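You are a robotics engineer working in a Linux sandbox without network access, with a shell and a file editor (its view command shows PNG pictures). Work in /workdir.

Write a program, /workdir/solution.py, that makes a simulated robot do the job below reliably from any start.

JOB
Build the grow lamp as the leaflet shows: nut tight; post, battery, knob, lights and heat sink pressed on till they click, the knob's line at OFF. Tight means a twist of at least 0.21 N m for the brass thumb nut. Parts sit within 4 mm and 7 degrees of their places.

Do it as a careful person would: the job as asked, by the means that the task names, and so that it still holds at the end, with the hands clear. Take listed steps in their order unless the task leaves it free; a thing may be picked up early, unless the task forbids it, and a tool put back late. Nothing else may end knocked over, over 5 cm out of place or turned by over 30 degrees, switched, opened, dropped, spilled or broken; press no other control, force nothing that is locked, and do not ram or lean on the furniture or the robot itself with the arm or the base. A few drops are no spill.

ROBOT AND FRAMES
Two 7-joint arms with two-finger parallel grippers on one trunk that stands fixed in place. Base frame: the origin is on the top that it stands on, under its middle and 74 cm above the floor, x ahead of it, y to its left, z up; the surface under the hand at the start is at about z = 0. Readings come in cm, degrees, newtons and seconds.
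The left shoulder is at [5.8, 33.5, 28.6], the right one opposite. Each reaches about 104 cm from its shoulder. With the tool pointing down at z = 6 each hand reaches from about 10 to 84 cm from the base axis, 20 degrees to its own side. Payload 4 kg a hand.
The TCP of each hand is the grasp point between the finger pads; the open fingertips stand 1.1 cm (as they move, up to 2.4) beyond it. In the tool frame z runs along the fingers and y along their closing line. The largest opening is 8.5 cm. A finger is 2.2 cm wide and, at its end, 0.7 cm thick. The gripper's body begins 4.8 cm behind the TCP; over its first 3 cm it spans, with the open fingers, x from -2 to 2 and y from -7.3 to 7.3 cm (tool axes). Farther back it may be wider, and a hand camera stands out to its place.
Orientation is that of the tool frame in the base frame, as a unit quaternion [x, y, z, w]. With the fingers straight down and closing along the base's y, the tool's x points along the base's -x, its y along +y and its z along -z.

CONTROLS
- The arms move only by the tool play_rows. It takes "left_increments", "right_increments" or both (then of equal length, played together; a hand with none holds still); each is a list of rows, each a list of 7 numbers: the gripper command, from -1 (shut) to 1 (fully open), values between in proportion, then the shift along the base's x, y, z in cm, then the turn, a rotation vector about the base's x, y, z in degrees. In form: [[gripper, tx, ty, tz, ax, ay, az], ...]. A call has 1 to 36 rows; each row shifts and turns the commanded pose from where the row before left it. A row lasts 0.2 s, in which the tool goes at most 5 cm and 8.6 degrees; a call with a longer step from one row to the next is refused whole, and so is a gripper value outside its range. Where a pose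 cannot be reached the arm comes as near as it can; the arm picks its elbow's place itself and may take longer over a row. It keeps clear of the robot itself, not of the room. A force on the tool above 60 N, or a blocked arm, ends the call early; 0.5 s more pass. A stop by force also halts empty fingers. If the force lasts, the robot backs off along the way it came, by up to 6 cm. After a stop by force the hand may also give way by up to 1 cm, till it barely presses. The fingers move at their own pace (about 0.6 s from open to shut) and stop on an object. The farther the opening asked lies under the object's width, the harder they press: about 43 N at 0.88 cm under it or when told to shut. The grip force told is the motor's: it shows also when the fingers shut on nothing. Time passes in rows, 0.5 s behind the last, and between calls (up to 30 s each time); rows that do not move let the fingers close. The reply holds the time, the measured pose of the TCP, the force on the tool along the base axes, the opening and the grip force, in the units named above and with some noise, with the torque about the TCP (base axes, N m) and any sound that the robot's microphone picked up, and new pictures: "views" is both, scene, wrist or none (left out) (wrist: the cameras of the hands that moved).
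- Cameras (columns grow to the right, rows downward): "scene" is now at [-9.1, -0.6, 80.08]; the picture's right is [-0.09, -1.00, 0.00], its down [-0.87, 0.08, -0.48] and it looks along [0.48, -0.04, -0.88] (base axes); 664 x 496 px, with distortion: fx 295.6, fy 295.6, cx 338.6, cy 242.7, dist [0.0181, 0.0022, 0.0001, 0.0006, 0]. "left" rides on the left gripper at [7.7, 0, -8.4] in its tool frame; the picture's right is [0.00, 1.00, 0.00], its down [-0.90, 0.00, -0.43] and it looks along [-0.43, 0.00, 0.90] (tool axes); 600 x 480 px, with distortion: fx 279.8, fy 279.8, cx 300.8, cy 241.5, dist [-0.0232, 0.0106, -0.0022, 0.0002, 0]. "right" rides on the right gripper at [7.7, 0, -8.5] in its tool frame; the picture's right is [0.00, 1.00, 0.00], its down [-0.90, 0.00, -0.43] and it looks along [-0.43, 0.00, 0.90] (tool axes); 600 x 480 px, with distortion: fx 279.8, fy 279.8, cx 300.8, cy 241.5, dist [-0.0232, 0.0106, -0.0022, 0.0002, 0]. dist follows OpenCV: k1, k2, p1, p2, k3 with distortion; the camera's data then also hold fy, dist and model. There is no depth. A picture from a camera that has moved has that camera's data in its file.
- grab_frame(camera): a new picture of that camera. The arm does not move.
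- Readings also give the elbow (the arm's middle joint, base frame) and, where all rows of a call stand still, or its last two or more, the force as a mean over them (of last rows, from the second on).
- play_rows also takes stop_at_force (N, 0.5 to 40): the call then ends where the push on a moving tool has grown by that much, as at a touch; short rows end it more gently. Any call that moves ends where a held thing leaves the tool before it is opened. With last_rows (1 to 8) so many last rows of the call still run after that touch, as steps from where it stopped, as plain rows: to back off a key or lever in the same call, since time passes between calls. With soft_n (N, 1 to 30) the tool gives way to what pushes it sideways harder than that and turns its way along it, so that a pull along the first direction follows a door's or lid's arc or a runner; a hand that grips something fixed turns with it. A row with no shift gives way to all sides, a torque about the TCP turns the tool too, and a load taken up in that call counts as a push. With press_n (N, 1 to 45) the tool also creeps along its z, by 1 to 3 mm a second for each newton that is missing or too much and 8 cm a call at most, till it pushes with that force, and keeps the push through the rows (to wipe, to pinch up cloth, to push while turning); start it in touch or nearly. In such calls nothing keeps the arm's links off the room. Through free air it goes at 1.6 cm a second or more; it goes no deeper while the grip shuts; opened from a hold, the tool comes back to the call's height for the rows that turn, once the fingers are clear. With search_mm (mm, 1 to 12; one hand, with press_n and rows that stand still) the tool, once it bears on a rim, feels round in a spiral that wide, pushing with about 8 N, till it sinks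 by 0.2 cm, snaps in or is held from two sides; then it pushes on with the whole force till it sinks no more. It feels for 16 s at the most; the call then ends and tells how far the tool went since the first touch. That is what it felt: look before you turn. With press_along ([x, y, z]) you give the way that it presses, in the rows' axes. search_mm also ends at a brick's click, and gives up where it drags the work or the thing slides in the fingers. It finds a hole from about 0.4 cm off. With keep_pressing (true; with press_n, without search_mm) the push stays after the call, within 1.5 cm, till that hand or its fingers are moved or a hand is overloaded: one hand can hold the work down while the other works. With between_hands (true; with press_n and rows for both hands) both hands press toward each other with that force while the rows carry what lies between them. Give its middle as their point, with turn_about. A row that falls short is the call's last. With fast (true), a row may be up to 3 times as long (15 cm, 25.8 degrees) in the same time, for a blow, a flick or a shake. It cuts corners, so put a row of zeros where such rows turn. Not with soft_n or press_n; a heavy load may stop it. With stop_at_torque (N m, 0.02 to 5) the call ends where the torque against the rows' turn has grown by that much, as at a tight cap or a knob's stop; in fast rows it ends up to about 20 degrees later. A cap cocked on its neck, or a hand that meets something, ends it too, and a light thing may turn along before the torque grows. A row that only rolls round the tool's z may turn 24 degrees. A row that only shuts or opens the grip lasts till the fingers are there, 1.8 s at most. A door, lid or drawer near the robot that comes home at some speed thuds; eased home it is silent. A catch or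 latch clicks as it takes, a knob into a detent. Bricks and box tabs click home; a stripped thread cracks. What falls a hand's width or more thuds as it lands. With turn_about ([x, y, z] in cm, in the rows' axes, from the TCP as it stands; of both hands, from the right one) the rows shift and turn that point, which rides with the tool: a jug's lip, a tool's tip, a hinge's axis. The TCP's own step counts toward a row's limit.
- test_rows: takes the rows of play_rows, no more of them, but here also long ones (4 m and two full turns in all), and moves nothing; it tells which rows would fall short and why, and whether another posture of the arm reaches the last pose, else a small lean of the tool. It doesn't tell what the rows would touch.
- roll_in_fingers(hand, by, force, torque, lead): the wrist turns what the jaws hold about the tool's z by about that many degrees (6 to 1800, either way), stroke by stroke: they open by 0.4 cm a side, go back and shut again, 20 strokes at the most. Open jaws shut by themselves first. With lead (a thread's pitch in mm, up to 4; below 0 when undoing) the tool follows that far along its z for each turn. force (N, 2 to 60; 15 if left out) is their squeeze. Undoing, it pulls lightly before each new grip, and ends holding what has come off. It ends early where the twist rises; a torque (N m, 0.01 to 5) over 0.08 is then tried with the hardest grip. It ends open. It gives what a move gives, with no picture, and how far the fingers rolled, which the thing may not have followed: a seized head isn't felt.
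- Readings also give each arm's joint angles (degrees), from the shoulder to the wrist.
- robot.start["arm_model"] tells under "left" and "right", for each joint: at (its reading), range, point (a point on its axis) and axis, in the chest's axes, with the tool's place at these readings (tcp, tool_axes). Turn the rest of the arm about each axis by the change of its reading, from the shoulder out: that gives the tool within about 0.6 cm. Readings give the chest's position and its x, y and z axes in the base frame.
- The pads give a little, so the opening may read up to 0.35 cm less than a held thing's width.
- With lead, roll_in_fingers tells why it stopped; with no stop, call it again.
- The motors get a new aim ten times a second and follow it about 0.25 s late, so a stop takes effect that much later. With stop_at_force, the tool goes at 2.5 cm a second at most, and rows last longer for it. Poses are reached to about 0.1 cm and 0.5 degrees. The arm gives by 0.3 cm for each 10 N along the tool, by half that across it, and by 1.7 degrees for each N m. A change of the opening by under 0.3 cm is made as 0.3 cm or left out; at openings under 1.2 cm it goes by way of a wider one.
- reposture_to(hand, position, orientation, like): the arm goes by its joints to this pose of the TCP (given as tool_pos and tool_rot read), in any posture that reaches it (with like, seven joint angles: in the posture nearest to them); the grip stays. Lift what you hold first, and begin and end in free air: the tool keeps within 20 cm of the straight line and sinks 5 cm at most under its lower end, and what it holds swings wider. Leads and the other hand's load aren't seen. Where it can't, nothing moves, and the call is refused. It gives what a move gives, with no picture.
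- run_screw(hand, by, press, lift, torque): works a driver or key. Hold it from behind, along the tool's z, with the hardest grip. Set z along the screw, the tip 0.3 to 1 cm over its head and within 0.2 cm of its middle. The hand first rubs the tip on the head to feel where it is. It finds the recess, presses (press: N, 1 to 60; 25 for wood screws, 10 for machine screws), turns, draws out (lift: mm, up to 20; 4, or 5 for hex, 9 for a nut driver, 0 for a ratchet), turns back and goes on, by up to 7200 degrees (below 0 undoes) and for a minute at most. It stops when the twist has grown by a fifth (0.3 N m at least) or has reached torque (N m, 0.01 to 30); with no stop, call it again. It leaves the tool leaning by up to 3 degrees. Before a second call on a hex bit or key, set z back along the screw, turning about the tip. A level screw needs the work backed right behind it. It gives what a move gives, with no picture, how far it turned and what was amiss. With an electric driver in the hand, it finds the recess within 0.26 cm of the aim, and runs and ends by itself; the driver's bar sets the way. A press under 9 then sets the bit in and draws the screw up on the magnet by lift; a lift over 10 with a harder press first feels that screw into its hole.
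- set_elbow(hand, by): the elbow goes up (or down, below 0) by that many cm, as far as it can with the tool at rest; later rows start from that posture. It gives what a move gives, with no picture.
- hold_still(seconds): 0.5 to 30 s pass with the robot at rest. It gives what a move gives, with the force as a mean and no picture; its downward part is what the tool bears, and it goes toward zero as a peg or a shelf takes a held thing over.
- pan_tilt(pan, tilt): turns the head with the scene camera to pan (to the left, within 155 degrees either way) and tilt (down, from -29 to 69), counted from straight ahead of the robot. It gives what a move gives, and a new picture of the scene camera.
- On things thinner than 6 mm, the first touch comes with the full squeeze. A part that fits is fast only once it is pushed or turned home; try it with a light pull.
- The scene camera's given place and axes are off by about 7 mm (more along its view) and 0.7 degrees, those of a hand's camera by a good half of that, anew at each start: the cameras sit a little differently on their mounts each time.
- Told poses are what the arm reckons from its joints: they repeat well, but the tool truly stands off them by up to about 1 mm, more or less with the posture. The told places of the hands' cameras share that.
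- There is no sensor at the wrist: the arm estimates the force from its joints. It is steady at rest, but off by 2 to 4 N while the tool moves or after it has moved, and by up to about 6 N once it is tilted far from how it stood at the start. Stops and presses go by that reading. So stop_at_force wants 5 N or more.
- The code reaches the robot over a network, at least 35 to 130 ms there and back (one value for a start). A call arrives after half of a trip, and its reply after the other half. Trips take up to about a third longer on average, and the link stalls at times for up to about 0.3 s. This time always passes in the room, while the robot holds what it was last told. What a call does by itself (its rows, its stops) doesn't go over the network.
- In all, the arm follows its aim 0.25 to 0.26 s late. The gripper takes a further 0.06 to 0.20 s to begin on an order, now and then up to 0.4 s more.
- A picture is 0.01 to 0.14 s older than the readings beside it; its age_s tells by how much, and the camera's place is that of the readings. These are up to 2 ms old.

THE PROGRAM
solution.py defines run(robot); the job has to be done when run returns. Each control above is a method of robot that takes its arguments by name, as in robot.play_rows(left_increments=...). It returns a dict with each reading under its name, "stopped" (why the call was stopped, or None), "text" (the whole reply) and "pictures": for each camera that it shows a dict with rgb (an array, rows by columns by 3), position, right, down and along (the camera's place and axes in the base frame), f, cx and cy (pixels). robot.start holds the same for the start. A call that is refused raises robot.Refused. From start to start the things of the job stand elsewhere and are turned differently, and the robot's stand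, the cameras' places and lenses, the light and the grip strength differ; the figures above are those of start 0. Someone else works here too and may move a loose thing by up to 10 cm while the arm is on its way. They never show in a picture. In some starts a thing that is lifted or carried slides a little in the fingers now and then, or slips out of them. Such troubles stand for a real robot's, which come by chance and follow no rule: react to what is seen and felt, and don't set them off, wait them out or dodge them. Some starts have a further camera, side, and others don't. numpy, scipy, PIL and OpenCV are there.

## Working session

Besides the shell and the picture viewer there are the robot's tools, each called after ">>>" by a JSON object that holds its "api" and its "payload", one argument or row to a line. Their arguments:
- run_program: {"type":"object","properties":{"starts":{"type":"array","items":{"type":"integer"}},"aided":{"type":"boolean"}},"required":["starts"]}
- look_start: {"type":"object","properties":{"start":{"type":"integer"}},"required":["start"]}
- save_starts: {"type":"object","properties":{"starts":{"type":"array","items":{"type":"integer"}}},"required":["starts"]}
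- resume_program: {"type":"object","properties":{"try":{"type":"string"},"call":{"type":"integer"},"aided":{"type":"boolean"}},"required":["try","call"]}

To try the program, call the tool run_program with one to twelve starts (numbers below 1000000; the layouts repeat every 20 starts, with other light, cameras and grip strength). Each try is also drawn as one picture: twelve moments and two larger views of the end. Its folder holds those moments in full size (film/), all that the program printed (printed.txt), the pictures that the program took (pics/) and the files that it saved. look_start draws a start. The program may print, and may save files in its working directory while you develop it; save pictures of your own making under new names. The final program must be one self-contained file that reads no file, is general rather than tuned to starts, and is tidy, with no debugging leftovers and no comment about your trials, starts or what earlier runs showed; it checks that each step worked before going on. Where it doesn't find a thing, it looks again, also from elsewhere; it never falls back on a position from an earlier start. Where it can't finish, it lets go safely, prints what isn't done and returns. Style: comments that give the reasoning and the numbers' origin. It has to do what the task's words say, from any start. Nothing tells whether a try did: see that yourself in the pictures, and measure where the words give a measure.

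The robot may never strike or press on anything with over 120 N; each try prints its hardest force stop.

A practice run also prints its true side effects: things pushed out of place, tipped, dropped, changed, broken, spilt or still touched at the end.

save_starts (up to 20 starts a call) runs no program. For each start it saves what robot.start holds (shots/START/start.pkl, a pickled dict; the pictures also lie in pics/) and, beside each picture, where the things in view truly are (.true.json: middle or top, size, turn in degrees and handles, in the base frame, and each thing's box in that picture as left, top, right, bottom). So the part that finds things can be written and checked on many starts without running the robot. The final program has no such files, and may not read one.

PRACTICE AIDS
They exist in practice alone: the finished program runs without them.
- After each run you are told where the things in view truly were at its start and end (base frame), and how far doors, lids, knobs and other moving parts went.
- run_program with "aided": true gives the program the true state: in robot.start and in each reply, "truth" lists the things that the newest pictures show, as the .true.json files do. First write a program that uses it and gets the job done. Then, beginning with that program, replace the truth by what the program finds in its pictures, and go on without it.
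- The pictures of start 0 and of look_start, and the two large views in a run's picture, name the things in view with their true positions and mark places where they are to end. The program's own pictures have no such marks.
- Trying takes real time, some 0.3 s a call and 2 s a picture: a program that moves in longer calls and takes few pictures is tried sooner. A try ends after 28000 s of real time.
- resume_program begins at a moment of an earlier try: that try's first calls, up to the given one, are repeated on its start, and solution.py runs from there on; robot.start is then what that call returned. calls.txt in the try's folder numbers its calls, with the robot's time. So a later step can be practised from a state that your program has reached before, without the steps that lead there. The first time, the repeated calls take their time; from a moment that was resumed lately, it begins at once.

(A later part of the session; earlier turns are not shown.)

```bash
cd /workdir && ls && wc -l src/*.py dev/*.py
```

```text
__pycache__
dev
mk.sh
pics
runs
shots
solution.py
src
start0
view
   222 src/10_geometry.py
    43 src/20_shapes.py
   200 src/25_kit.py
   238 src/30_vision.py
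   182 src/35_search.py
   166 src/50_arm.py
   102 src/60_scene.py
   135 src/70_plan.py
   415 src/80_job.py
    40 dev/ba.py
    91 dev/base0.py
    54 dev/exp.py
    58 dev/hook.py
    72 dev/lib.py
     4 dev/m1.py
    27 dev/m2.py
    23 dev/m3.py
    21 dev/meas.py
     8 dev/montage.py
    11 dev/s3.py
    28 dev/survey.py
    21 dev/t1.py
    28 dev/t2.py
    31 dev/t3.py
     8 dev/t4.py
    21 dev/t5.py
     5 dev/t6.py
  2254 total
```

```bash
cd /workdir && cat src/10_geometry.py src/20_shapes.py src/25_kit.py
```

```text
import itertools
import math
from dataclasses import dataclass, field
from functools import cached_property, lru_cache

import cv2
import numpy as np
from scipy.ndimage import maximum_filter
from scipy.spatial.transform import Rotation

# ---------------------------------------------------------------- geometry
# Lengths are in cm and angles in degrees.  A pose is a 4 x 4 matrix.

X, Y, Z = np.eye(3)
DOWN = np.diag([-1.0, 1.0, -1.0])       # fingers down, camera towards the robot


def unit(v):
    return v / (np.linalg.norm(v, axis=-1, keepdims=True) + 1e-12)


def wrap(angle, period=360.0):
    return (angle + period / 2) % period - period / 2


def turn(vector):
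    """Rotation matrix of a rotation vector."""
    return cv2.Rodrigues(np.radians(np.asarray(vector, float)))[0]


def turn_of(R):
    return Rotation.from_matrix(R).as_rotvec(degrees=True)


def frame(p=(0, 0, 0), R=np.eye(3)):
    T = np.eye(4)
    T[:3, :3], T[:3, 3] = R, p
    return T


def inverse(T):
    return frame(-T[:3, :3].T @ T[:3, 3], T[:3, :3].T)


def apply(T, points):
    return np.asarray(points, float) @ T[:3, :3].T + T[:3, 3]


def shifted(T, by):
    return frame(T[:3, 3] + by, T[:3, :3])


def nudged(T, step):
    """T after a small shift and turn (six numbers) about its own origin."""
    return frame(T[:3, 3] + step[:3], turn(step[3:]) @ T[:3, :3])


def offset(A, B):
    """The shift and turn (six numbers) that take pose A to pose B."""
    return np.r_[B[:3, 3] - A[:3, 3], turn_of(B[:3, :3] @ A[:3, :3].T)]


def heading(v):
    return math.degrees(math.atan2(v[1], v[0]))


def angle_between(a, b):
    return math.degrees(math.acos(np.clip(unit(a) @ unit(b), -1, 1)))


def aim(yaw, lean=0.0):
    """Tool pointing down, turned by yaw and leant about its closing line
    (above 0 the wrist moves to the camera's side)."""
    return turn(yaw * Z) @ turn(-lean * Y) @ DOWN


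class Shape:
    """A rigid thing: convex solids, the edges a camera sees, and coloured spots."""

    def __init__(self):
        self.solids, self.hull, self._edges, self._spots = [], [], [], []

    def line(self, a, b, side, other=None, smooth=False):
        """An edge between faces with the normals side and other.  A smooth one
        (a facet border of a round face) shows only where it is the outline."""
        a, b = np.asarray(a, float), np.asarray(b, float)
        length = np.linalg.norm(b - a)
        n = int(length / 0.3) + 1
        rest = np.r_[(b - a) / n, side, side if other is None else other, smooth]
        self._edges += [np.r_[a + (b - a) * (i + 0.5) / n, rest] for i in range(n)]

    @staticmethod
    def outline(at, size, z):
        """Corners of a rectangle (size is a pair) or a circle (size is its radius)."""
        if np.ndim(size):
            xy = np.array([[1, 1], [-1, 1], [-1, -1], [1, -1]]) * np.asarray(size) / 2
        else:
            a = np.linspace(0, 2 * np.pi, 72 if size > 2 else 32, endpoint=False)
            xy = size * np.c_[np.cos(a), np.sin(a)]
        return np.c_[xy + at, np.full(len(xy), z)]

    def mark(self, at, size, z, up=1):
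        """The rim of a hole or a label on a level face."""
        ring = self.outline(at, size, z)
        for a, b in zip(ring, np.roll(ring, -1, 0)):
            self.line(a, b, up * Z)
        return self

    def rounding(self, size, z, radius):
        """The outline of a box's rounded top edges."""
        for t in np.radians([0, 22.5, 45, 67.5, 90]):
            ring = self.outline((0, 0), np.subtract(size, 2 * radius * (1 - math.sin(t))),
                                z - radius * (1 - math.cos(t)))
            for a, b in zip(ring, np.roll(ring, -1, 0)):
                out = unit(np.cross(b - a, Z))
                self.line(a, b, *(math.sin(t + d) * out + math.cos(t + d) * Z
                                  for d in (-np.pi / 16, np.pi / 16)), smooth=True)
        return self

    def prism(self, at, size, z0, z1, top=None, edges='bst', paint=None, pose=np.eye(4)):
        """A box or a cone; edges picks its bottom, side and top edges."""
        low = apply(pose, self.outline(at, size, z0))
        high = apply(pose, self.outline(at, size if top is None else top, z1))
        up, n = pose[:3, 2], len(low)
        sides = unit(np.cross(np.roll(low, -1, 0) - low, high - low))
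        for i in range(n if edges else 0):
            j = (i + 1) % n
            if 'b' in edges:
                self.line(low[i], low[j], sides[i], -up)
            if 't' in edges:
                self.line(high[i], high[j], sides[i], up)
            if 's' in edges:
                self.line(low[i], high[i], sides[i], sides[i - 1], smooth=n > 4)
        some = slice(None, None, max(1, n // 16))
        normals = np.vstack([sides[some], up, -up])
        anchors = np.vstack([low[some], high[0], low[0]])
        self.solids.append((normals, (normals * anchors).sum(1)))
        self.hull.append((low[some], high[some]))
        if paint:
            for i in range(0, n, max(1, n // 8)):
                j = (i + 1) % n
                self.spot((low[i] + low[j] + high[i] + high[j]) / 4, paint, sides[i])
        return self

    def spot(self, p, colour, normal=Z):
        self._spots.append((np.asarray(p, float), np.asarray(normal, float), colour))
        return self

    def spots_round(self, radius, z, colour, up=1):
        for p in self.outline((0, 0), radius, z)[::4 if radius <= 2 else 9]:
            self.spot(p, colour, up * Z)
        return self

    @cached_property
    def edges(self):
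        e = np.array(self._edges)
        return e[:, 0:3], e[:, 3:6], e[:, 6:9], e[:, 9:12], e[:, 12] > 0

    @cached_property
    def spots(self):
        return tuple(np.array(column) for column in zip(*self._spots))

    @cached_property
    def corners(self):
        return np.vstack([np.vstack(pair) for pair in self.hull])

    @cached_property
    def middle(self):
        return (self.corners.min(0) + self.corners.max(0)) / 2

    @cached_property
    def radius(self):
        return np.linalg.norm(self.corners - self.middle, axis=1).max()

    @cached_property
    def skin(self):
        """Points along the solids' edges, a centimetre apart at most."""
        points = []
        for low, high in self.hull:
            for a, b in zip(np.vstack([low, high, low]),
                            np.vstack([np.roll(low, 1, 0), np.roll(high, 1, 0), high])):
                points.append(np.linspace(a, b, int(np.linalg.norm(b - a)) + 2))
        points = np.vstack(points)
        return points[np.unique(np.round(points / 0.35), axis=0, return_index=True)[1]]

    def gaps(self, points):
        """How far each point is outside each solid (at least), below 0 inside."""
        return np.array([(points @ n.T - d).max(1) for n, d in self.solids])

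    def way_out(self, points, way, margin=0.0):
        """How far each point must go that way to be past the shape, grown by margin."""
        need = np.zeros(len(points))
        for n, d in self.solids:
            slope = n @ way
            slope[np.abs(slope) < 1e-6] = 1e-6
            cross = (d + margin - points @ n.T) / slope
            enter, leave = cross[:, slope < 0].max(1), cross[:, slope > 0].min(1)
            need = np.maximum(need, np.where(enter < leave, leave, 0))
        return need

    def hides(self, points, eye, margin=-0.02):
        """Which points the solids, grown by margin, hide from the eye."""
        hidden = np.zeros(len(points), bool)
        rays = unit(points - eye)
        if not (np.linalg.norm(np.cross(rays, self.middle - eye), axis=1) < self.radius + 0.5).any():
            return hidden
        for n, d in self.solids:
            here, there = points @ n.T - d - margin, eye @ n.T - d - margin
            cross = here / (here - there + 1e-12)
            enter = np.where(here > 0, np.where(there > 0, 2, cross), 0).max(1)
            leave = np.where((here <= 0) & (there > 0), cross, 1).min(1)
            hidden |= enter < leave
        return hidden


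def facing(edges, eye):
    """Which edge samples show from the eye (or from each of many eyes)."""
    P, _, A, B, smooth = edges
    a = eye @ A.T > (P * A).sum(1)
    b = eye @ B.T > (P * B).sum(1)
    return np.where(smooth, a ^ b, a | b)


# ---------------------------------------------------------------- the hand

def knuckle(width):
    """(y, z) of a finger's outer pivot: its 5.75 cm link swings about (1.32, -7.75)."""
    sine = (min(width, 8.5) / 2 - 0.55) / 5.75
    return 1.32 + 5.75 * sine, -7.75 + 5.75 * math.sqrt(1 - sine * sine)


def fingertip(width):
    """How far the fingertips stand beyond the TCP: 1.1 cm open, 2.4 cm shut."""
    return knuckle(width)[1] + 4.45


def bar(shape, a, b, breadth, thickness):
    """Adds a link from a to b, both (y, z) in the tool frame."""
    a, b = np.r_[0, a], np.r_[0, b]
    w = unit(b - a)
    shape.prism((0, 0), (breadth, thickness), -0.4, np.linalg.norm(b - a) + 0.4, edges='',
                pose=frame(a, np.c_[X, np.cross(w, X), w]))


@lru_cache(maxsize=None)
def gripper(width, whole=False):
    """The hand at an opening, measured in pictures that the other hand took of it:
    what its own camera sees of it, or the whole with cameras and wrist, a little large."""
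    shape, tip = Shape(), fingertip(width)
    y, z = knuckle(width)
    swing = math.asin((y - 1.32) / 5.75) - math.asin(3.7 / 5.75)
    crank = (3.06 + 3.17 * math.cos(swing + 0.12), -8.35 - 3.17 * math.sin(swing + 0.12))
    for s in (1, -1):
        shape.prism((0, s * (width / 2 + 0.37)), (2.2, 0.74), tip - 3.8, tip, edges='')
        shape.prism((0, s * (width / 2 + 0.95)), (1.5, 0.6), tip - 3.8, tip - 0.7, edges='')
        bar(shape, (s * 1.32, -7.75), (s * y, z), 3.9, 1.2)
        bar(shape, (s * y, z + 0.2), (s * (y + 1.8), z - 0.65), 2.7, 1.2)
        bar(shape, (s * (y + 1.8), z - 0.65), (s * crank[0], crank[1]), 2.7, 1.2)
    shape.prism((0, 0), (6.0, 8.4), -10.0, -6.5, top=(3.0, 4.0), edges='')
    shape.prism((0, 0), 4.1, -13.0, -10.0, edges='')
    if whole:
        shape.prism((6.9, 0), (7.8, 5.4), -12.5, -7.4, edges='')
        shape.prism((2.3, 0), (14.0, 10.4), -17.0, -12.5, edges='')
        shape.prism((0, 0), (10.0, 10.0), -36.0, -17.0, edges='')
    return shape


# ---------------------------------------------------------------- the kit
# Sizes were measured in close-up pictures.  Each thing's origin is at its bottom,
# and in the finished lamp all of them have the foot's heading.

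DECK = 1.2                  # the foot's top
SOCKET, RING, BAY, PIN = (-8.51, 2.62), (1.51, 2.2), (-7.47, -4.19), (8.47, -4.15)
HOLES = {'red': 6.2, 'blue': 10.0, 'white': 13.8}       # along the head, as its labels say
HEAD_TOP = 1.38
TRAY_FLOOR = 0.4
STANDS = {'post': (5.5, 2.0), 'spacer': (-6.0, -8.0)}       # holder and peg on the yellow tray
O = (0, 0)


def foot_shape():
    s = Shape().prism(O, (22.7, 13.7), 0, DECK, edges='').rounding((23, 14), DECK, 0.3)
    s.prism(SOCKET, (3.09, 3.09), DECK, 4.6).mark(SOCKET, (2.27, 2.27), 4.6)
    s.prism(RING, 3.69, DECK, 1.5, edges='bt').mark(RING, 3.46, 1.5)
    s.prism(BAY, (5.52, 3.33), DECK, 2.0).mark(BAY, (5.16, 2.97), 2.0)
    s.prism(PIN, 0.27, DECK, 2.2, edges='st')
    for x, y in itertools.product((-10, -4, 6, 10), (-1.2, 2, 6)):
        s.spot((x, y, DECK), 'olive')
    return s


def tray_shape(colour):
    s = Shape().prism(O, (24, 28), 0, TRAY_FLOOR, edges='')
    for k, (length, out) in enumerate(((25, 14.5), (29, 12.5)) * 2):
        side = frame(R=turn(90 * k * Z))
        s.prism((0, out - 0.35), (length - 1, 0.7), 0, 1.45, edges='', pose=side)
        s.line(*apply(side, [(x, out, 1.35) for x in (2 - length / 2, length / 2 - 2)]), Z)
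        for x in (-0.4, -0.15, 0.15, 0.4):
            s.spot(apply(side, (x * length, out - 1.8, TRAY_FLOOR)), colour)
    return s


def yellow_tray_shape():
    """With the post's holder and the spacer's peg."""
    s = tray_shape('yellow').prism(STANDS['post'], (3.3, 3.3), TRAY_FLOOR, 3.4, paint='wood')
    return s.prism(STANDS['spacer'], 0.33, TRAY_FLOOR, 1.4, edges='t')


def grey_tray_shape():
    """With three wooden rings for the lights."""
    s = tray_shape('grey')
    for x in (-6.5, 0, 6.5):
        s.prism((x, -8.5), 1.6, TRAY_FLOOR, 1.44, paint='wood')
    return s


def leaflet_shape():
    """An A3 sheet on a stand, leaning back from its lower edge."""
    board = frame(R=turn(-27 * X))
    s = Shape().prism((0, 0.15), (42, 0.3), 0, 29.7, pose=board)
    for x, z in itertools.product((-20.3, 20.3), (4, 9, 14)):
        s.spot(apply(board, (x, 0, z)), 'paper', -board[:3, 1])
    for x in np.linspace(-20, 20, 9):       # the bare table just before it tells its depth
        s.spot(apply(board, (x, 0, 0.5)), 'paper', -board[:3, 1]).spot((x, -1.2, 0), 'wood')
    return s.spot((-22.5, 1, 0), 'wood').spot((22.5, 1, 0), 'wood')


def head_shape():
    s = Shape().prism(O, (2.7, 2.7), 0, 2.0).mark(O, (1.22, 1.22), 2.0).mark(O, (1.22, 1.22), 0, -1)
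    s.prism((2.55, 0), (2.4, 1.75), 0, 1.72, edges='t')
    s.prism((10, 0), (12.4, 4.8), 0, HEAD_TOP)
    for x in HOLES.values():
        s.mark((x, 0), 0.95, HEAD_TOP).mark((x, 0), 0.95, 0, -1)
        s.spot((x, 1.7, HEAD_TOP), 'white').spot((x, 1.7, 0), 'white', -Z).spot((x, -1.7, 0), 'white', -Z)
    for x, colour in ((HOLES['red'], 'line'), (HOLES['blue'], 'label')):
        s.mark((x, -1.86), (3.18, 1.13), HEAD_TOP)
        s.spot((x - 1.2, -1.86, HEAD_TOP), colour).spot((x + 1.2, -1.86, HEAD_TOP), colour)
    for x in (4.33, 15.67):
        s.prism((x, 0), (0.3, 3.73), HEAD_TOP, 1.87, edges='t')
    return s.spot((2.5, 0, 1.72), 'white').spot((2.5, 0, 0), 'white', -Z)


def sink_shape():
    s = Shape().prism(O, (12.3, 4.7), 0, 2.4, edges='bs', paint='black')
    for y in (-2.25, 2.25):
        s.mark((0, y), (12.3, 0.2), 2.4)
    for x, y in itertools.product((-5.3, -2, 2, 5.3), (-1.5, 1.5)):
        s.spot((x, y, 2.4), 'black').spot((x, y, 0), 'black', -Z)
    return s.mark(O, (11.8, 4.2), 0, -1)


def post_shape():
    s = Shape().prism(O, (1.8, 1.8), 0, 12.0, edges='bs').prism(O, (2.7, 2.7), 12.0, 12.5)
    s.prism(O, (1.2, 1.2), 12.5, 14.35).prism(O, 0.35, 14.35, 16.6, edges='st')
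    return s


def battery_shape():
    s = Shape().prism(O, (5.0, 2.8), 0, 2.8)
    for x, y in itertools.product((-2.15, 2.15), (-1, 1)):
        s.spot((x, y * 0.8, 2.8), 'green').spot((x, y * 0.8, 0), 'green', -Z).spot((x, y * 1.4, 1.4), 'green', y * Y)
    return s.spot((2.5, 0, 1.4), 'green', X).spot((-2.5, 0, 1.4), 'green', -X)


def knob_shape():
    s = Shape().prism(O, 1.4, 0, 1.6, paint='shaded').prism(O, 1.4, 1.6, 1.8, 1.28, edges='t')
    s.mark((0, 0.65), (0.2, 1.1), 1.8)
    for x, y in ((-0.75, 0), (0.75, 0), (0, -0.75)):
        s.spot((x, y, 1.8), 'white').spot((x, y, 0), 'white', -Z)
    return s


def washer_shape(radius, bore, z0, z1, colour):
    s = Shape().prism(O, radius, z0, z1, paint=colour).mark(O, bore, z1)
    return s.spots_round((radius + bore) / 2, z1, colour).spots_round((radius + bore) / 2, z0, colour, -1)


def nut_shape():
    return washer_shape(1.5, 0.42, 0.4, 1.4, 'brass').prism(O, 0.85, 0, 0.4, edges='bs').mark(O, 0.42, 0, -1)


def saucer_shape():
    s = Shape().prism(O, 3.12, 0, 2.0, 3.9, paint='clay').mark(O, 3.47, 2.0)
    return s.spots_round(2.1, 2.0, 'clay').spots_round(2.1, 0, 'clay', -1)


def light_shape(colour):
    s = Shape().prism(O, 1.3, 1.07, 2.2, paint='shaded' if colour == 'white' else colour)
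    s.prism(O, 0.87, 0, 1.07, edges='bs', paint='cream')
    return s.spots_round(0.7, 2.2, colour).spot((0, 0, 2.2), colour).spots_round(0.4, 0, 'cream', -1)


UPRIGHT, UPSIDE_DOWN, ON_SIDE = (0, 0, 0), (180, 0, 0), (90, 0, 0)


@dataclass(eq=False)
class Kind:
    """What is known of a thing before it is seen."""
    shape: Shape
    period: float               # the turn about its z after which it is the same; 0 if round
    colour: str = None          # a colour that always shows near its middle
    rests: tuple = (UPRIGHT,)   # the ways that it can lie


ANY_WAY = (UPRIGHT, UPSIDE_DOWN, ON_SIDE)
KINDS = {
    'foot': Kind(foot_shape(), 360),
    'yellow tray': Kind(yellow_tray_shape(), 360),
    'grey tray': Kind(grey_tray_shape(), 360),
    'leaflet': Kind(leaflet_shape(), 360),
    'saucer': Kind(saucer_shape(), 0, 'clay', (UPRIGHT, UPSIDE_DOWN)),
    'battery': Kind(battery_shape(), 180, 'green', (UPRIGHT, ON_SIDE, (0, 90, 0))),
    'knob': Kind(knob_shape(), 0, 'white', ANY_WAY),
    'post': Kind(post_shape(), 90, None, (UPRIGHT, (88, 0, 0))),
    'head': Kind(head_shape(), 360, 'white', ANY_WAY + ((-90, 0, 0),)),
    'spacer': Kind(washer_shape(1.1, 0.65, 0, 0.8, 'dark'), 0, 'dark', (UPRIGHT, ON_SIDE)),
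    'nut': Kind(nut_shape(), 0, 'brass', ANY_WAY),
    **{colour + ' light': Kind(light_shape(colour), 0, colour, ANY_WAY) for colour in HOLES},
    'heat sink': Kind(sink_shape(), 180, 'black', ANY_WAY),
}


@dataclass(eq=False)
class Hold:
    """A way to take a part: across width, with the pads on the band from low to high."""
    width: float
    low: float
    high: float
    yaws: tuple = tuple(range(0, 360, 15))      # of the tool about the part's z
    x: float = 0.0
    cost: float = 0.0

    @property
    def middle(self):
        return np.array([self.x, 0, (self.low + self.high) / 2])


@dataclass(eq=False)
class Step:
    """One step of the leaflet."""
    part: str
    on: str             # what carries it
    seat: tuple         # where its origin ends, in that thing's frame
    entry: float        # how far above that it first meets anything
    proud: float        # how far above that it comes to rest under a light push
    holds: tuple
    period: int = 0     # it may be seated at any multiple of this turn; 0 at any turn
    clicks: bool = True


ACROSS, ALONG = (0, 180), (90, 270)
STEPS = (
    Step('saucer', 'foot', (*RING, DECK), 0.3, 0, (Hold(7.8, 0.7, 2.0),), clicks=False),
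    Step('battery', 'foot', (*BAY, DECK), 0.8, 0.15,
         (Hold(2.8, 1.1, 2.8, ACROSS), Hold(5.0, 1.1, 2.8, ALONG, cost=0.5)), 180),
    Step('knob', 'foot', (*PIN, DECK), 1.0, 0.25, (Hold(2.8, 0.35, 1.6),), 360),
    Step('post', 'foot', (*SOCKET, DECK), 3.4, 0.15,
         (Hold(1.2, 12.6, 14.35, ACROSS + ALONG), Hold(1.8, 8.5, 11.0, ACROSS + ALONG, cost=2)), 90),
    Step('head', 'post', (0, 0, 12.5), 4.1, 0,
         (Hold(2.7, 0.35, 2.0, ACROSS), Hold(4.8, 0.2, 1.38, ACROSS, 7.4, 1.5)), 360, clicks=False),
    Step('spacer', 'head', (0, 0, 2.0), 2.1, 0, (Hold(2.2, 0.15, 0.8),), clicks=False),
    Step('nut', 'head', (0, 0, 2.8), 1.3, 0.8, (Hold(3.0, 0.4, 1.4),), clicks=False),
    *(Step(colour + ' light', 'head', (x, 0, 0.33), 1.05, 0.4, (Hold(2.6, 1.2, 2.2),)) for colour, x in HOLES.items()),
    Step('heat sink', 'head', (10, 0, HEAD_TOP), 1.15, 0.15, (Hold(4.7, 0.5, 2.4, ACROSS),), 180),
)
```

```bash
cd /workdir && cat src/30_vision.py src/35_search.py
```

```text
# ---------------------------------------------------------------- vision

# The ranges of log(red / green), log(blue / green) and log brightness that each
# material takes under the room's lights and the cameras' colour casts.
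PALETTE = {
    'olive': ((-0.17, -0.03), (-0.11, 0.0), (3.9, 4.85)),
    'clay': ((0.42, 0.66), (-0.6, -0.2), (3.8, 5.0)),
    'white': ((-0.05, 0.09), (-0.25, 0.04), (5.25, 5.6)),
    'shaded': ((-0.06, 0.14), (-0.36, 0.06), (4.7, 5.6)),       # the side of a white thing
    'red': ((0.7, 1.6), (-0.25, 0.08), (3.9, 5.2)),
    'line': ((0.14, 1.6), (-0.18, 0.08), (4.2, 5.5)),           # red, blurred with white
    'blue': ((-0.7, -0.15), (0.4, 1.0), (4.0, 5.2)),
    'label': ((-0.7, -0.05), (0.15, 1.0), (4.3, 5.4)),          # blue, blurred with white
    'paper': ((-0.08, 0.1), (-0.1, 0.1), (4.4, 5.6)),
    'black': ((-0.12, 0.16), (-0.5, 0.18), (2.0, 4.25)),
    'dark': ((-0.06, 0.18), (-0.55, 0.16), (3.0, 4.6)),
    'green': ((-0.8, -0.28), (-0.78, -0.35), (4.0, 5.15)),
    'brass': ((0.12, 0.45), (-2.6, -0.85), (3.9, 5.3)),
    'wood': ((0.14, 0.4), (-0.6, -0.2), (4.3, 5.35)),
    'cream': ((-0.03, 0.12), (-0.6, -0.15), (4.6, 5.6)),
    'yellow': ((0.07, 0.22), (-0.85, -0.62), (4.6, 5.35)),
    'grey': ((-0.08, 0.04), (-0.04, 0.07), (4.8, 5.35)),
}


@dataclass(eq=False)
class Body:
    """A shape at a pose: in the base frame, or in the tool's if it rides with the hand."""
    shape: Shape
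    pose: np.ndarray
    in_hand: bool = False
    score: float = 0.0


def sample(image, pixels, mode=cv2.INTER_LINEAR):
    return cv2.remap(image, pixels.astype(np.float32), None, mode, borderMode=cv2.BORDER_REPLICATE)


def told_camera(picture):
    u, _, vt = np.linalg.svd(np.c_[picture['right'], picture['down'], picture['along']])
    return frame(picture['position'], u @ vt)


class View:
    """One picture of a hand's camera, with the tool's pose and what may hide things."""

    def __init__(self, arm, reply):
        picture = reply['pictures'][arm.side]
        self.arm, self.lens = arm, picture
        self.told = told_camera(picture)
        self.width = round(reply[arm.side + '_width'], 1)
        self.blockers = []
        self.soft = cv2.GaussianBlur(picture['rgb'].astype(np.float32), (0, 0), 0.7)
        self.slopes = [cv2.Sobel(self.soft, -1, dx, 1 - dx, scale=1 / 8) for dx in (1, 0)]
        self.level = cv2.GaussianBlur(self.soft.mean(2), (0, 0), 2.5) + 25
        self._likeness, self._grain = {}, {}

    @property
    def camera(self):
        return self.told @ self.arm.correction

    @property
    def tool(self):
        return self.told @ inverse(self.arm.told_mount)

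    def place(self, body):
        return self.tool @ body.pose if body.in_hand else body.pose

    def pixels(self, Q):
        """Pixels of points in the camera's frame (OpenCV's lens model)."""
        k1, k2, p1, p2, _ = map(float, self.lens['dist'])
        z = np.maximum(Q[..., 2], 0.5)
        x, y = np.clip(Q[..., 0] / z, -3, 3), np.clip(Q[..., 1] / z, -3, 3)
        r = x * x + y * y
        s = 1 + k1 * r + k2 * r * r
        u = self.lens['f'] * (x * s + 2 * p1 * x * y + p2 * (r + 2 * x * x)) + self.lens['cx']
        v = self.lens['fy'] * (y * s + p1 * (r + 2 * y * y) + 2 * p2 * x * y) + self.lens['cy']
        return np.stack([u, v], -1)

    def within(self, uv, border=4):
        h, w = self.level.shape
        u, v = uv[..., 0], uv[..., 1]
        return (u > border) & (v > border) & (u < w - 1 - border) & (v < h - 1 - border)

    def unblocked(self, points, body=None):
        """Which points (base frame) neither the hand nor another known thing hides."""
        eye = self.camera[:3, 3]
        clear = np.ones(len(points), bool)
        for other in [Body(gripper(self.width), np.eye(4), True)] + self.blockers:
            if body is not None and other.shape is body.shape:
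                continue
            back = inverse(self.place(other))
            # Edges close to another outline are spoilt by the blur; what is held
            # touches the fingers and can spare no margin.
            margin = -0.03 if body is not None and body.in_hand or not other.in_hand else 0.15
            clear[clear] = ~other.shape.hides(apply(back, points[clear]), apply(back, eye), margin)
        return clear

    @cached_property
    def open_pixels(self):
        """1 where the picture shows more than the hand itself."""
        h, w = self.level.shape
        v, u = np.mgrid[3:h:6, 3:w:6].reshape(2, -1)
        rays = np.c_[(u - self.lens['cx']) / self.lens['f'], (v - self.lens['cy']) / self.lens['fy'], np.ones(len(u))]
        hidden = gripper(self.width).hides(apply(self.arm.mount, 30 * rays), self.arm.mount[:3, 3], 0.3)
        return cv2.resize(np.float32(~hidden).reshape(len(range(3, h, 6)), -1), (w, h))

    def likeness(self, colour):
        """How well each pixel fits a colour of the palette, from 0 to 1."""
        if colour not in self._likeness:
            log = np.log(self.soft + 8)
            tone = np.dstack([log[..., 0] - log[..., 1], log[..., 2] - log[..., 1], log.mean(2)])
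            low, high = np.float32(PALETTE[colour]).T
            miss = (tone - np.clip(tone, low, high)) / np.float32([0.05, 0.07, 0.15])
            self._likeness[colour] = np.exp(-(miss ** 2).sum(2) / 2)
        return self._likeness[colour]

    def grain(self, blur):
        """The edges' directions as a field of doubled angles, in which the two sides
        of a line add up and the speckle of a cloth cancels."""
        if blur not in self._grain:
            gx, gy = self.slopes
            field = np.dstack([(gy * gy - gx * gx).sum(2), (-2 * gx * gy).sum(2)])
            field /= ((gx * gx + gy * gy).sum(2) + (1.5 * EDGE_CONTRAST * self.level) ** 2)[..., None]
            self._grain[blur] = cv2.GaussianBlur(field, (0, 0), blur) * math.hypot(1, blur / 2)
        return self._grain[blur]

    def shown(self, body):
        """Indices of the body's edge samples that are in sight."""
        T, P = self.place(body), body.shape.edges[0]
        eye = apply(inverse(T), self.camera[:3, 3])
        Q = apply(inverse(self.camera) @ T, P)
        index = np.flatnonzero(facing(body.shape.edges, eye) & self.within(self.pixels(Q)) & (Q[:, 2] > 2))
        index = index[~body.shape.hides(P[index], eye)]
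        return index[self.unblocked(apply(T, P[index]), body)]

    def trace(self, body, index, reach):
        """Looks across each edge sample for the picture's edge, within about reach
        pixels.  Gives the samples (camera frame), the pixel normals, the offsets
        found, their strengths (0 to 1) and the pixel length each one stands for."""
        T = inverse(self.camera) @ self.place(body)
        Q = apply(T, body.shape.edges[0][index])
        uv = self.pixels(Q)
        along = self.pixels(Q + body.shape.edges[1][index] @ T[:3, :3].T) - uv
        length = np.linalg.norm(along, axis=1)
        along = unit(along)
        across = along[:, ::-1] * [1, -1]
        steps = np.arange(-math.ceil(4 * reach) - 1, math.ceil(4 * reach) + 2) / 2
        sums = [0, 0]
        for slide in (-1.5, 0, 1.5):
            grid = (uv + slide * along)[:, None] + steps[:, None] * across[:, None]
            for k in (0, 1):
                sums[k] = sums[k] + sample(self.slopes[k], grid, cv2.INTER_CUBIC) / 3
        rise, drift = (np.linalg.norm(sums[0] * d[:, None, :1] + sums[1] * d[:, None, 1:], axis=2)
                       for d in (across, along))
        contrast = np.maximum(rise - drift, 0) / sample(self.level, grid)
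        strength = contrast ** 2 / (contrast ** 2 + EDGE_CONTRAST ** 2)
        peak = (rise[:, 1:-1] >= rise[:, :-2]) & (rise[:, 1:-1] > rise[:, 2:])
        merit = peak * (strength * np.sqrt(contrast) * np.exp(-(steps / reach) ** 2 / 2))[:, 1:-1]
        rows, k = np.arange(len(Q)), merit.argmax(1) + 1
        a, b, c = rise[rows, k - 1], rise[rows, k], rise[rows, k + 1]
        offset = steps[k] + 0.25 * np.clip((a - c) / (a - 2 * b + c - 1e-9), -1, 1)
        return Q, across, offset, strength[rows, k] * peak[rows, k - 1], length

    def pull(self, body, index, reach):
        """The edges' pull on the body, as weighted least-squares rows: the gradient
        of each offset by its point (camera frame), the points, and the offsets."""
        Q, across, offset, strength, length = self.trace(body, index, reach)
        g = np.c_[across, -(across * Q[:, :2]).sum(1) / Q[:, 2]] * self.lens['f'] / Q[:, 2:]
        # An edge is good to about half a pixel, and errs alike over some ten pixels.
        w = np.sqrt(strength * np.minimum(length / 10, 1) / (1 + (2 * offset / reach) ** 2)) / 0.5
        return g * w[:, None], Q, offset * w


EDGE_CONTRAST = 0.02        # slope per pixel, as a share of the brightness: twice the grain
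COARSE, FINE = (5, 4, 3, 2, 2, 1.5, 1.2, 1.2), (2.5, 2, 1.5, 1.2, 1.2)     # reaches, pixels


def pose_rows(view, body, g, Q):
    """Rows for a shift and turn of the body in its parent's axes."""
    M = view.arm.mount if body.in_hand else view.camera
    g = g @ M[:3, :3].T
    return np.c_[g, np.radians(np.cross(apply(M, Q) - body.pose[:3, 3], g))]


def fit(body, views, sigma, reaches=FINE):
    """The body moved onto its edges in the views.  sigma is how well its pose was
    known: three shifts and three turns in its parent's axes."""
    body, start = Body(body.shape, body.pose, body.in_hand), body.pose
    prior = 1 / np.maximum(sigma, 1e-4) ** 2
    for n, reach in enumerate(reaches):
        if n % 3 == 0:
            indices = [view.shown(body) for view in views]
        H = np.diag(prior)
        b = -prior * offset(start, body.pose)
        for view, index in zip(views, indices):
            if len(index):
                g, Q, r = view.pull(body, index, reach)
                J = pose_rows(view, body, g, Q)
                H, b = H + J.T @ J, b + J.T @ r
        body.pose = nudged(body.pose, np.linalg.solve(H, b))
    body.score = agreement(body, views, indices)
    return body


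def agreement(body, views, indices):
    """The share of the edges in sight that the pictures bear out."""
    found, sought = 0.0, 10.0
    for view, index in zip(views, indices):
        if len(index):
            _, _, offset, strength, length = view.trace(body, index, 1.2)
            found += (length * strength * np.exp(-(offset / 1.2) ** 2 / 2)).sum()
            sought += length.sum()
    return found / sought



def calibrate(arm, foot, views):
    """Corrects the camera's place on its hand (told to about 0.4 cm and 0.4 degrees)
    till the views agree on the foot.  Blur takes half a pixel off a dark outline,
    so from the survey's height the foot looks 0.2 cm farther off than it is."""
    foot = Body(foot.shape, shifted(foot.pose, -(foot.pose[2, 3] + 0.2) * Z))
    start = foot.pose
    prior = 1 / np.r_[0.4, 0.4, 0.6, 0.5, 0.5, 0.5, 2, 2, 0.02, 0.02, 0.02, 5] ** 2
    for n, reach in enumerate((8, 6, 5) + COARSE):
        if n % 3 == 0:
            indices = [view.shown(foot) for view in views]
        H, b = np.diag(prior), -prior * np.r_[offset(np.eye(4), arm.correction), offset(start, foot.pose)]
        for view, index in zip(views, indices):
            if len(index):
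                g, Q, r = view.pull(foot, index, reach)
                J = np.c_[-g, -np.radians(np.cross(Q, g)), pose_rows(view, foot, g, Q)]
                H, b = H + J.T @ J, b + J.T @ r
        step = np.linalg.solve(H, b)
        arm.correction = arm.correction @ nudged(np.eye(4), step[:6])
        foot.pose = nudged(foot.pose, step[6:])
    return agreement(foot, views, indices)


# ---------------------------------------------------------------- finding things

def batches(places, views, radius):
    """Each view with batches of the places that it shows, in its camera's frame."""
    for view in views:
        back = inverse(view.camera)
        middles = np.float32(apply(back, places))
        some = np.flatnonzero(view.within(view.pixels(middles), -8 * radius) & (middles[:, 2] > 5))
        for i in range(0, len(some), 4000):
            yield view, back[:3, :3], some[i:i + 4000], middles[some[i:i + 4000], None]


def colour_near(colour, places, views):
    """The share of the views that show the colour close to each place."""
    cross = np.vstack([0 * X, 0.85 * np.eye(3), -0.85 * np.eye(3)])
    found, sought = np.zeros(len(places)), np.full(len(places), 0.2)
    for view, back, some, middles in batches(places, views, 0):
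        uv = view.pixels(middles + np.float32(cross @ back.T))
        weight = sample(view.open_pixels, uv[:, :1])[:, 0]
        found[some] += weight * sample(view.likeness(colour), uv).max(1)
        sought[some] += weight
    return found / sought


def colour_match(shape, R, places, views):
    """For the shape turned by R with its middle at each of the places: the share
    of its spots facing the cameras that have their colours."""
    if not shape.spots:
        return np.ones(len(places))
    P, N, colours = shape.spots
    P, N = (P - shape.middle) @ R.T, N @ R.T
    found, sought = np.zeros(len(places)), np.ones(len(places))
    for view, back, some, middles in batches(places, views, shape.radius):
        front = unit(view.camera[:3, 3] - places[some]) @ N.T > 0.3
        for colour in set(colours[front.any(0)]):
            k = (colours == colour) & front.any(0)
            uv = view.pixels(middles + np.float32(P[k] @ back.T))
            weight = front[:, k] * view.within(uv) * sample(view.open_pixels, uv)
            found[some] += (weight * sample(view.likeness(colour), uv)).sum(1)
            sought[some] += weight.sum(1)
    return found / sought


def edge_match(shape, R, places, views, step):
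    """The same for its edges: how well they run with the pictures' grain, blurred
    to suit the step between the places."""
    edges = [column[::len(column) // 160 + 1] for column in shape.edges]
    found, sought = np.zeros(len(places)), np.full(len(places), 10.0)
    for view, back, some, middles in batches(places, views, shape.radius):
        front = facing(edges, (view.camera[:3, 3] - places[some]) @ R + shape.middle)
        k = front.any(0)
        P, along = (np.float32(v[k] @ R.T @ back.T) for v in (edges[0] - shape.middle, edges[1]))
        Q = middles + P
        uv = view.pixels(Q)
        du, dv = np.moveaxis(along[:, :2] - Q[..., :2] / np.maximum(Q[..., 2:], 1) * along[:, 2:], 2, 0)
        weight = front[:, k] * view.within(uv) * sample(view.open_pixels, uv)
        blur = round(0.55 * step * view.lens['f'] / np.median(middles[..., 2]) + 0.5)
        grain = sample(view.grain(min(blur, 8)), uv)
        run = (grain[..., 0] * (du * du - dv * dv) + grain[..., 1] * 2 * du * dv) / (du * du + dv * dv + 1e-9)
        found[some] += (weight * np.minimum(run, 0.8)).sum(1)
        sought[some] += weight.sum(1)
    return found / sought


def best_views(point, views, count=4):
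    """The views that show a point from nearest by."""
    def distance(view):
        Q = apply(inverse(view.camera), point)
        uv = view.pixels(Q)
        shown = Q[2] > 2 and view.within(uv, 20) and sample(view.open_pixels, uv[None, None])[0, 0] > 0.5
        return np.linalg.norm(Q) + 100 * (not shown)
    return sorted(views, key=distance)[:count]


def middle_of(body):
    return apply(body.pose, body.shape.middle)


def colours_shown(body, views):
    """The share of the body's spots in plain sight that have their colours."""
    found, sought = 0.3, 0.3
    for view in views if body.shape.spots else ():
        P, N, colours = body.shape.spots
        T = view.place(body)
        eye = apply(inverse(T), view.camera[:3, 3])
        uv = view.pixels(apply(inverse(view.camera) @ T, P))
        seen = ((unit(eye - P) * N).sum(1) > 0.3) & view.within(uv) & ~body.shape.hides(P, eye, -0.08)
        for k in np.flatnonzero(seen & view.unblocked(apply(T, P), body)):
            found += sample(view.likeness(colours[k]), uv[None, k:k + 1])[0, 0]
            sought += 1
    return found / sought


def colour_beyond(body, colour, views):
    """The share of a halo just outside the body's outline that has the colour still,
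    as when a small model is laid over a piece of something larger."""
    found, sought = 0.0, 1.0
    for view in views:
        Q = apply(inverse(view.camera) @ view.place(body), body.shape.corners)
        if Q[:, 2].min() > 2:
            uv = view.pixels(Q)
            grown = uv[:, None] + Shape.outline(O, 2.5 + 0.3 * view.lens['f'] / Q[:, 2].mean(), 0)[::6, :2]
            hull = cv2.convexHull(np.float32(grown.reshape(-1, 2)))[:, 0]
            halo = np.linspace(hull, np.roll(hull, 1, 0), 8)
            weight = view.within(halo) * sample(view.open_pixels, halo) * np.linalg.norm(halo[1] - halo[0], axis=1)
            found += (weight * sample(view.likeness(colour), halo)).sum()
            sought += weight.sum()
    return found / sought


def read_line(knob, views):
    """The knob turned so that its line lies on the reddest ray of its top, and how
    clearly that ray stands out, from 0 to 1."""
    angles = np.radians(np.arange(0, 360, 2))
    rays = np.array([np.c_[-r * np.sin(angles), r * np.cos(angles), np.full(180, 1.8)] for r in (0.45, 0.65, 0.85, 1.05)])
    redness, total = np.zeros(180), 1e-9
    for view in views:
        T = view.place(knob)
        eye = apply(inverse(T), view.camera[:3, 3]) - 1.8 * Z
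        uv = view.pixels(apply(inverse(view.camera) @ T, rays))
        if unit(eye)[2] > 0.25 and view.within(uv).all():
            rgb, weight = sample(view.soft, uv) + 8, 1 / (eye @ eye)
            seen = view.unblocked(apply(T, rays.reshape(-1, 3)), knob).reshape(4, -1)
            redness += weight * (seen * np.log(rgb[..., 0] / rgb[..., 1])).mean(0)
            total += weight
    redness = (redness - np.median(redness)) / total
    peak = np.maximum(redness - 0.6 * redness.max(), 0)
    T = knob.pose @ frame(R=turn(heading([peak @ np.cos(angles), peak @ np.sin(angles)]) * Z))
    return Body(knob.shape, T, knob.in_hand, knob.score), min(redness.max() / 0.08, 1)


def appraise(body, views, sigma, reaches=COARSE):
    """The body fitted, with a score for how far edges and colours bear it out."""
    body = fit(body, views, sigma, reaches)
    if body.shape is KINDS['knob'].shape:
        body, line = read_line(body, views)
        body = fit(body, views, np.minimum(sigma, 0.5), FINE[2:])
        upright = views[0].place(body)[2, 2] > 0.5
        body.score *= 0.6 + 0.4 * line if upright else 0.9
    body.score *= colours_shown(body, views) ** 0.5
    return body


def search(kind, views, ground, rests=None):
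    """Tries the thing at every place and heading, first by colour, then by edges, and
    fits the best few.  ground(step) gives the places where it might stand."""
    shape = kind.shape
    step = float(np.clip(shape.radius / 11, 0.35, 1.2))
    places, starts = ground(step), []
    if kind.colour:
        share = colour_near(kind.colour, places + shape.middle[2] * Z, views)
        places = places[share > max(0.35, 0.7 * share.max(initial=0))]
    for rest in rests or kind.rests:
        period = kind.period if rest in (UPRIGHT, UPSIDE_DOWN) else 360
        tries = []
        for yaw in np.linspace(0, period, int(math.radians(period) * shape.radius / step / 1.5) + 1, endpoint=False):
            R = turn(yaw * Z) @ turn(rest)
            middles = places - ((shape.corners - shape.middle) @ R[2]).min() * Z
            colour = colour_match(shape, R, middles, views)
            good = np.flatnonzero(colour > max(0.3, 0.6 * colour.max(initial=0)))
            worth = colour[good] ** 0.5 * edge_match(shape, R, middles[good], views, step)
            tries += [(worth[i], yaw, middles[good[i]], R) for i in np.argsort(-worth)[:40]]
        kept = []
        for one in sorted(tries, key=lambda t: -t[0]):
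            if len(kept) < 3 and all(np.linalg.norm(one[2] - other[2]) > 4 * step
                                     or abs(wrap(one[1] - other[1], period or 1)) > 40 for other in kept):
                kept.append(one)
        starts += kept
    found = []
    for worth, _, middle, R in starts:
        if worth > 0.6 * max(start[0] for start in starts):
            body = Body(shape, frame(middle - R @ shape.middle, R))
            near = best_views(middle, views)
            body = appraise(body, near, [step, step, 0.1, 0.3, 0.3, 8], (6 * step + 2,) + COARSE)
            if kind.colour:
                body.score *= 1 - 0.6 * colour_beyond(body, kind.colour, near)
            if R[2, 2] < 0.9:
                body.score *= 0.92      # in doubt, a thing still stands as it was laid out
            found.append(body)
    return sorted(found, key=lambda body: -body.score)
```

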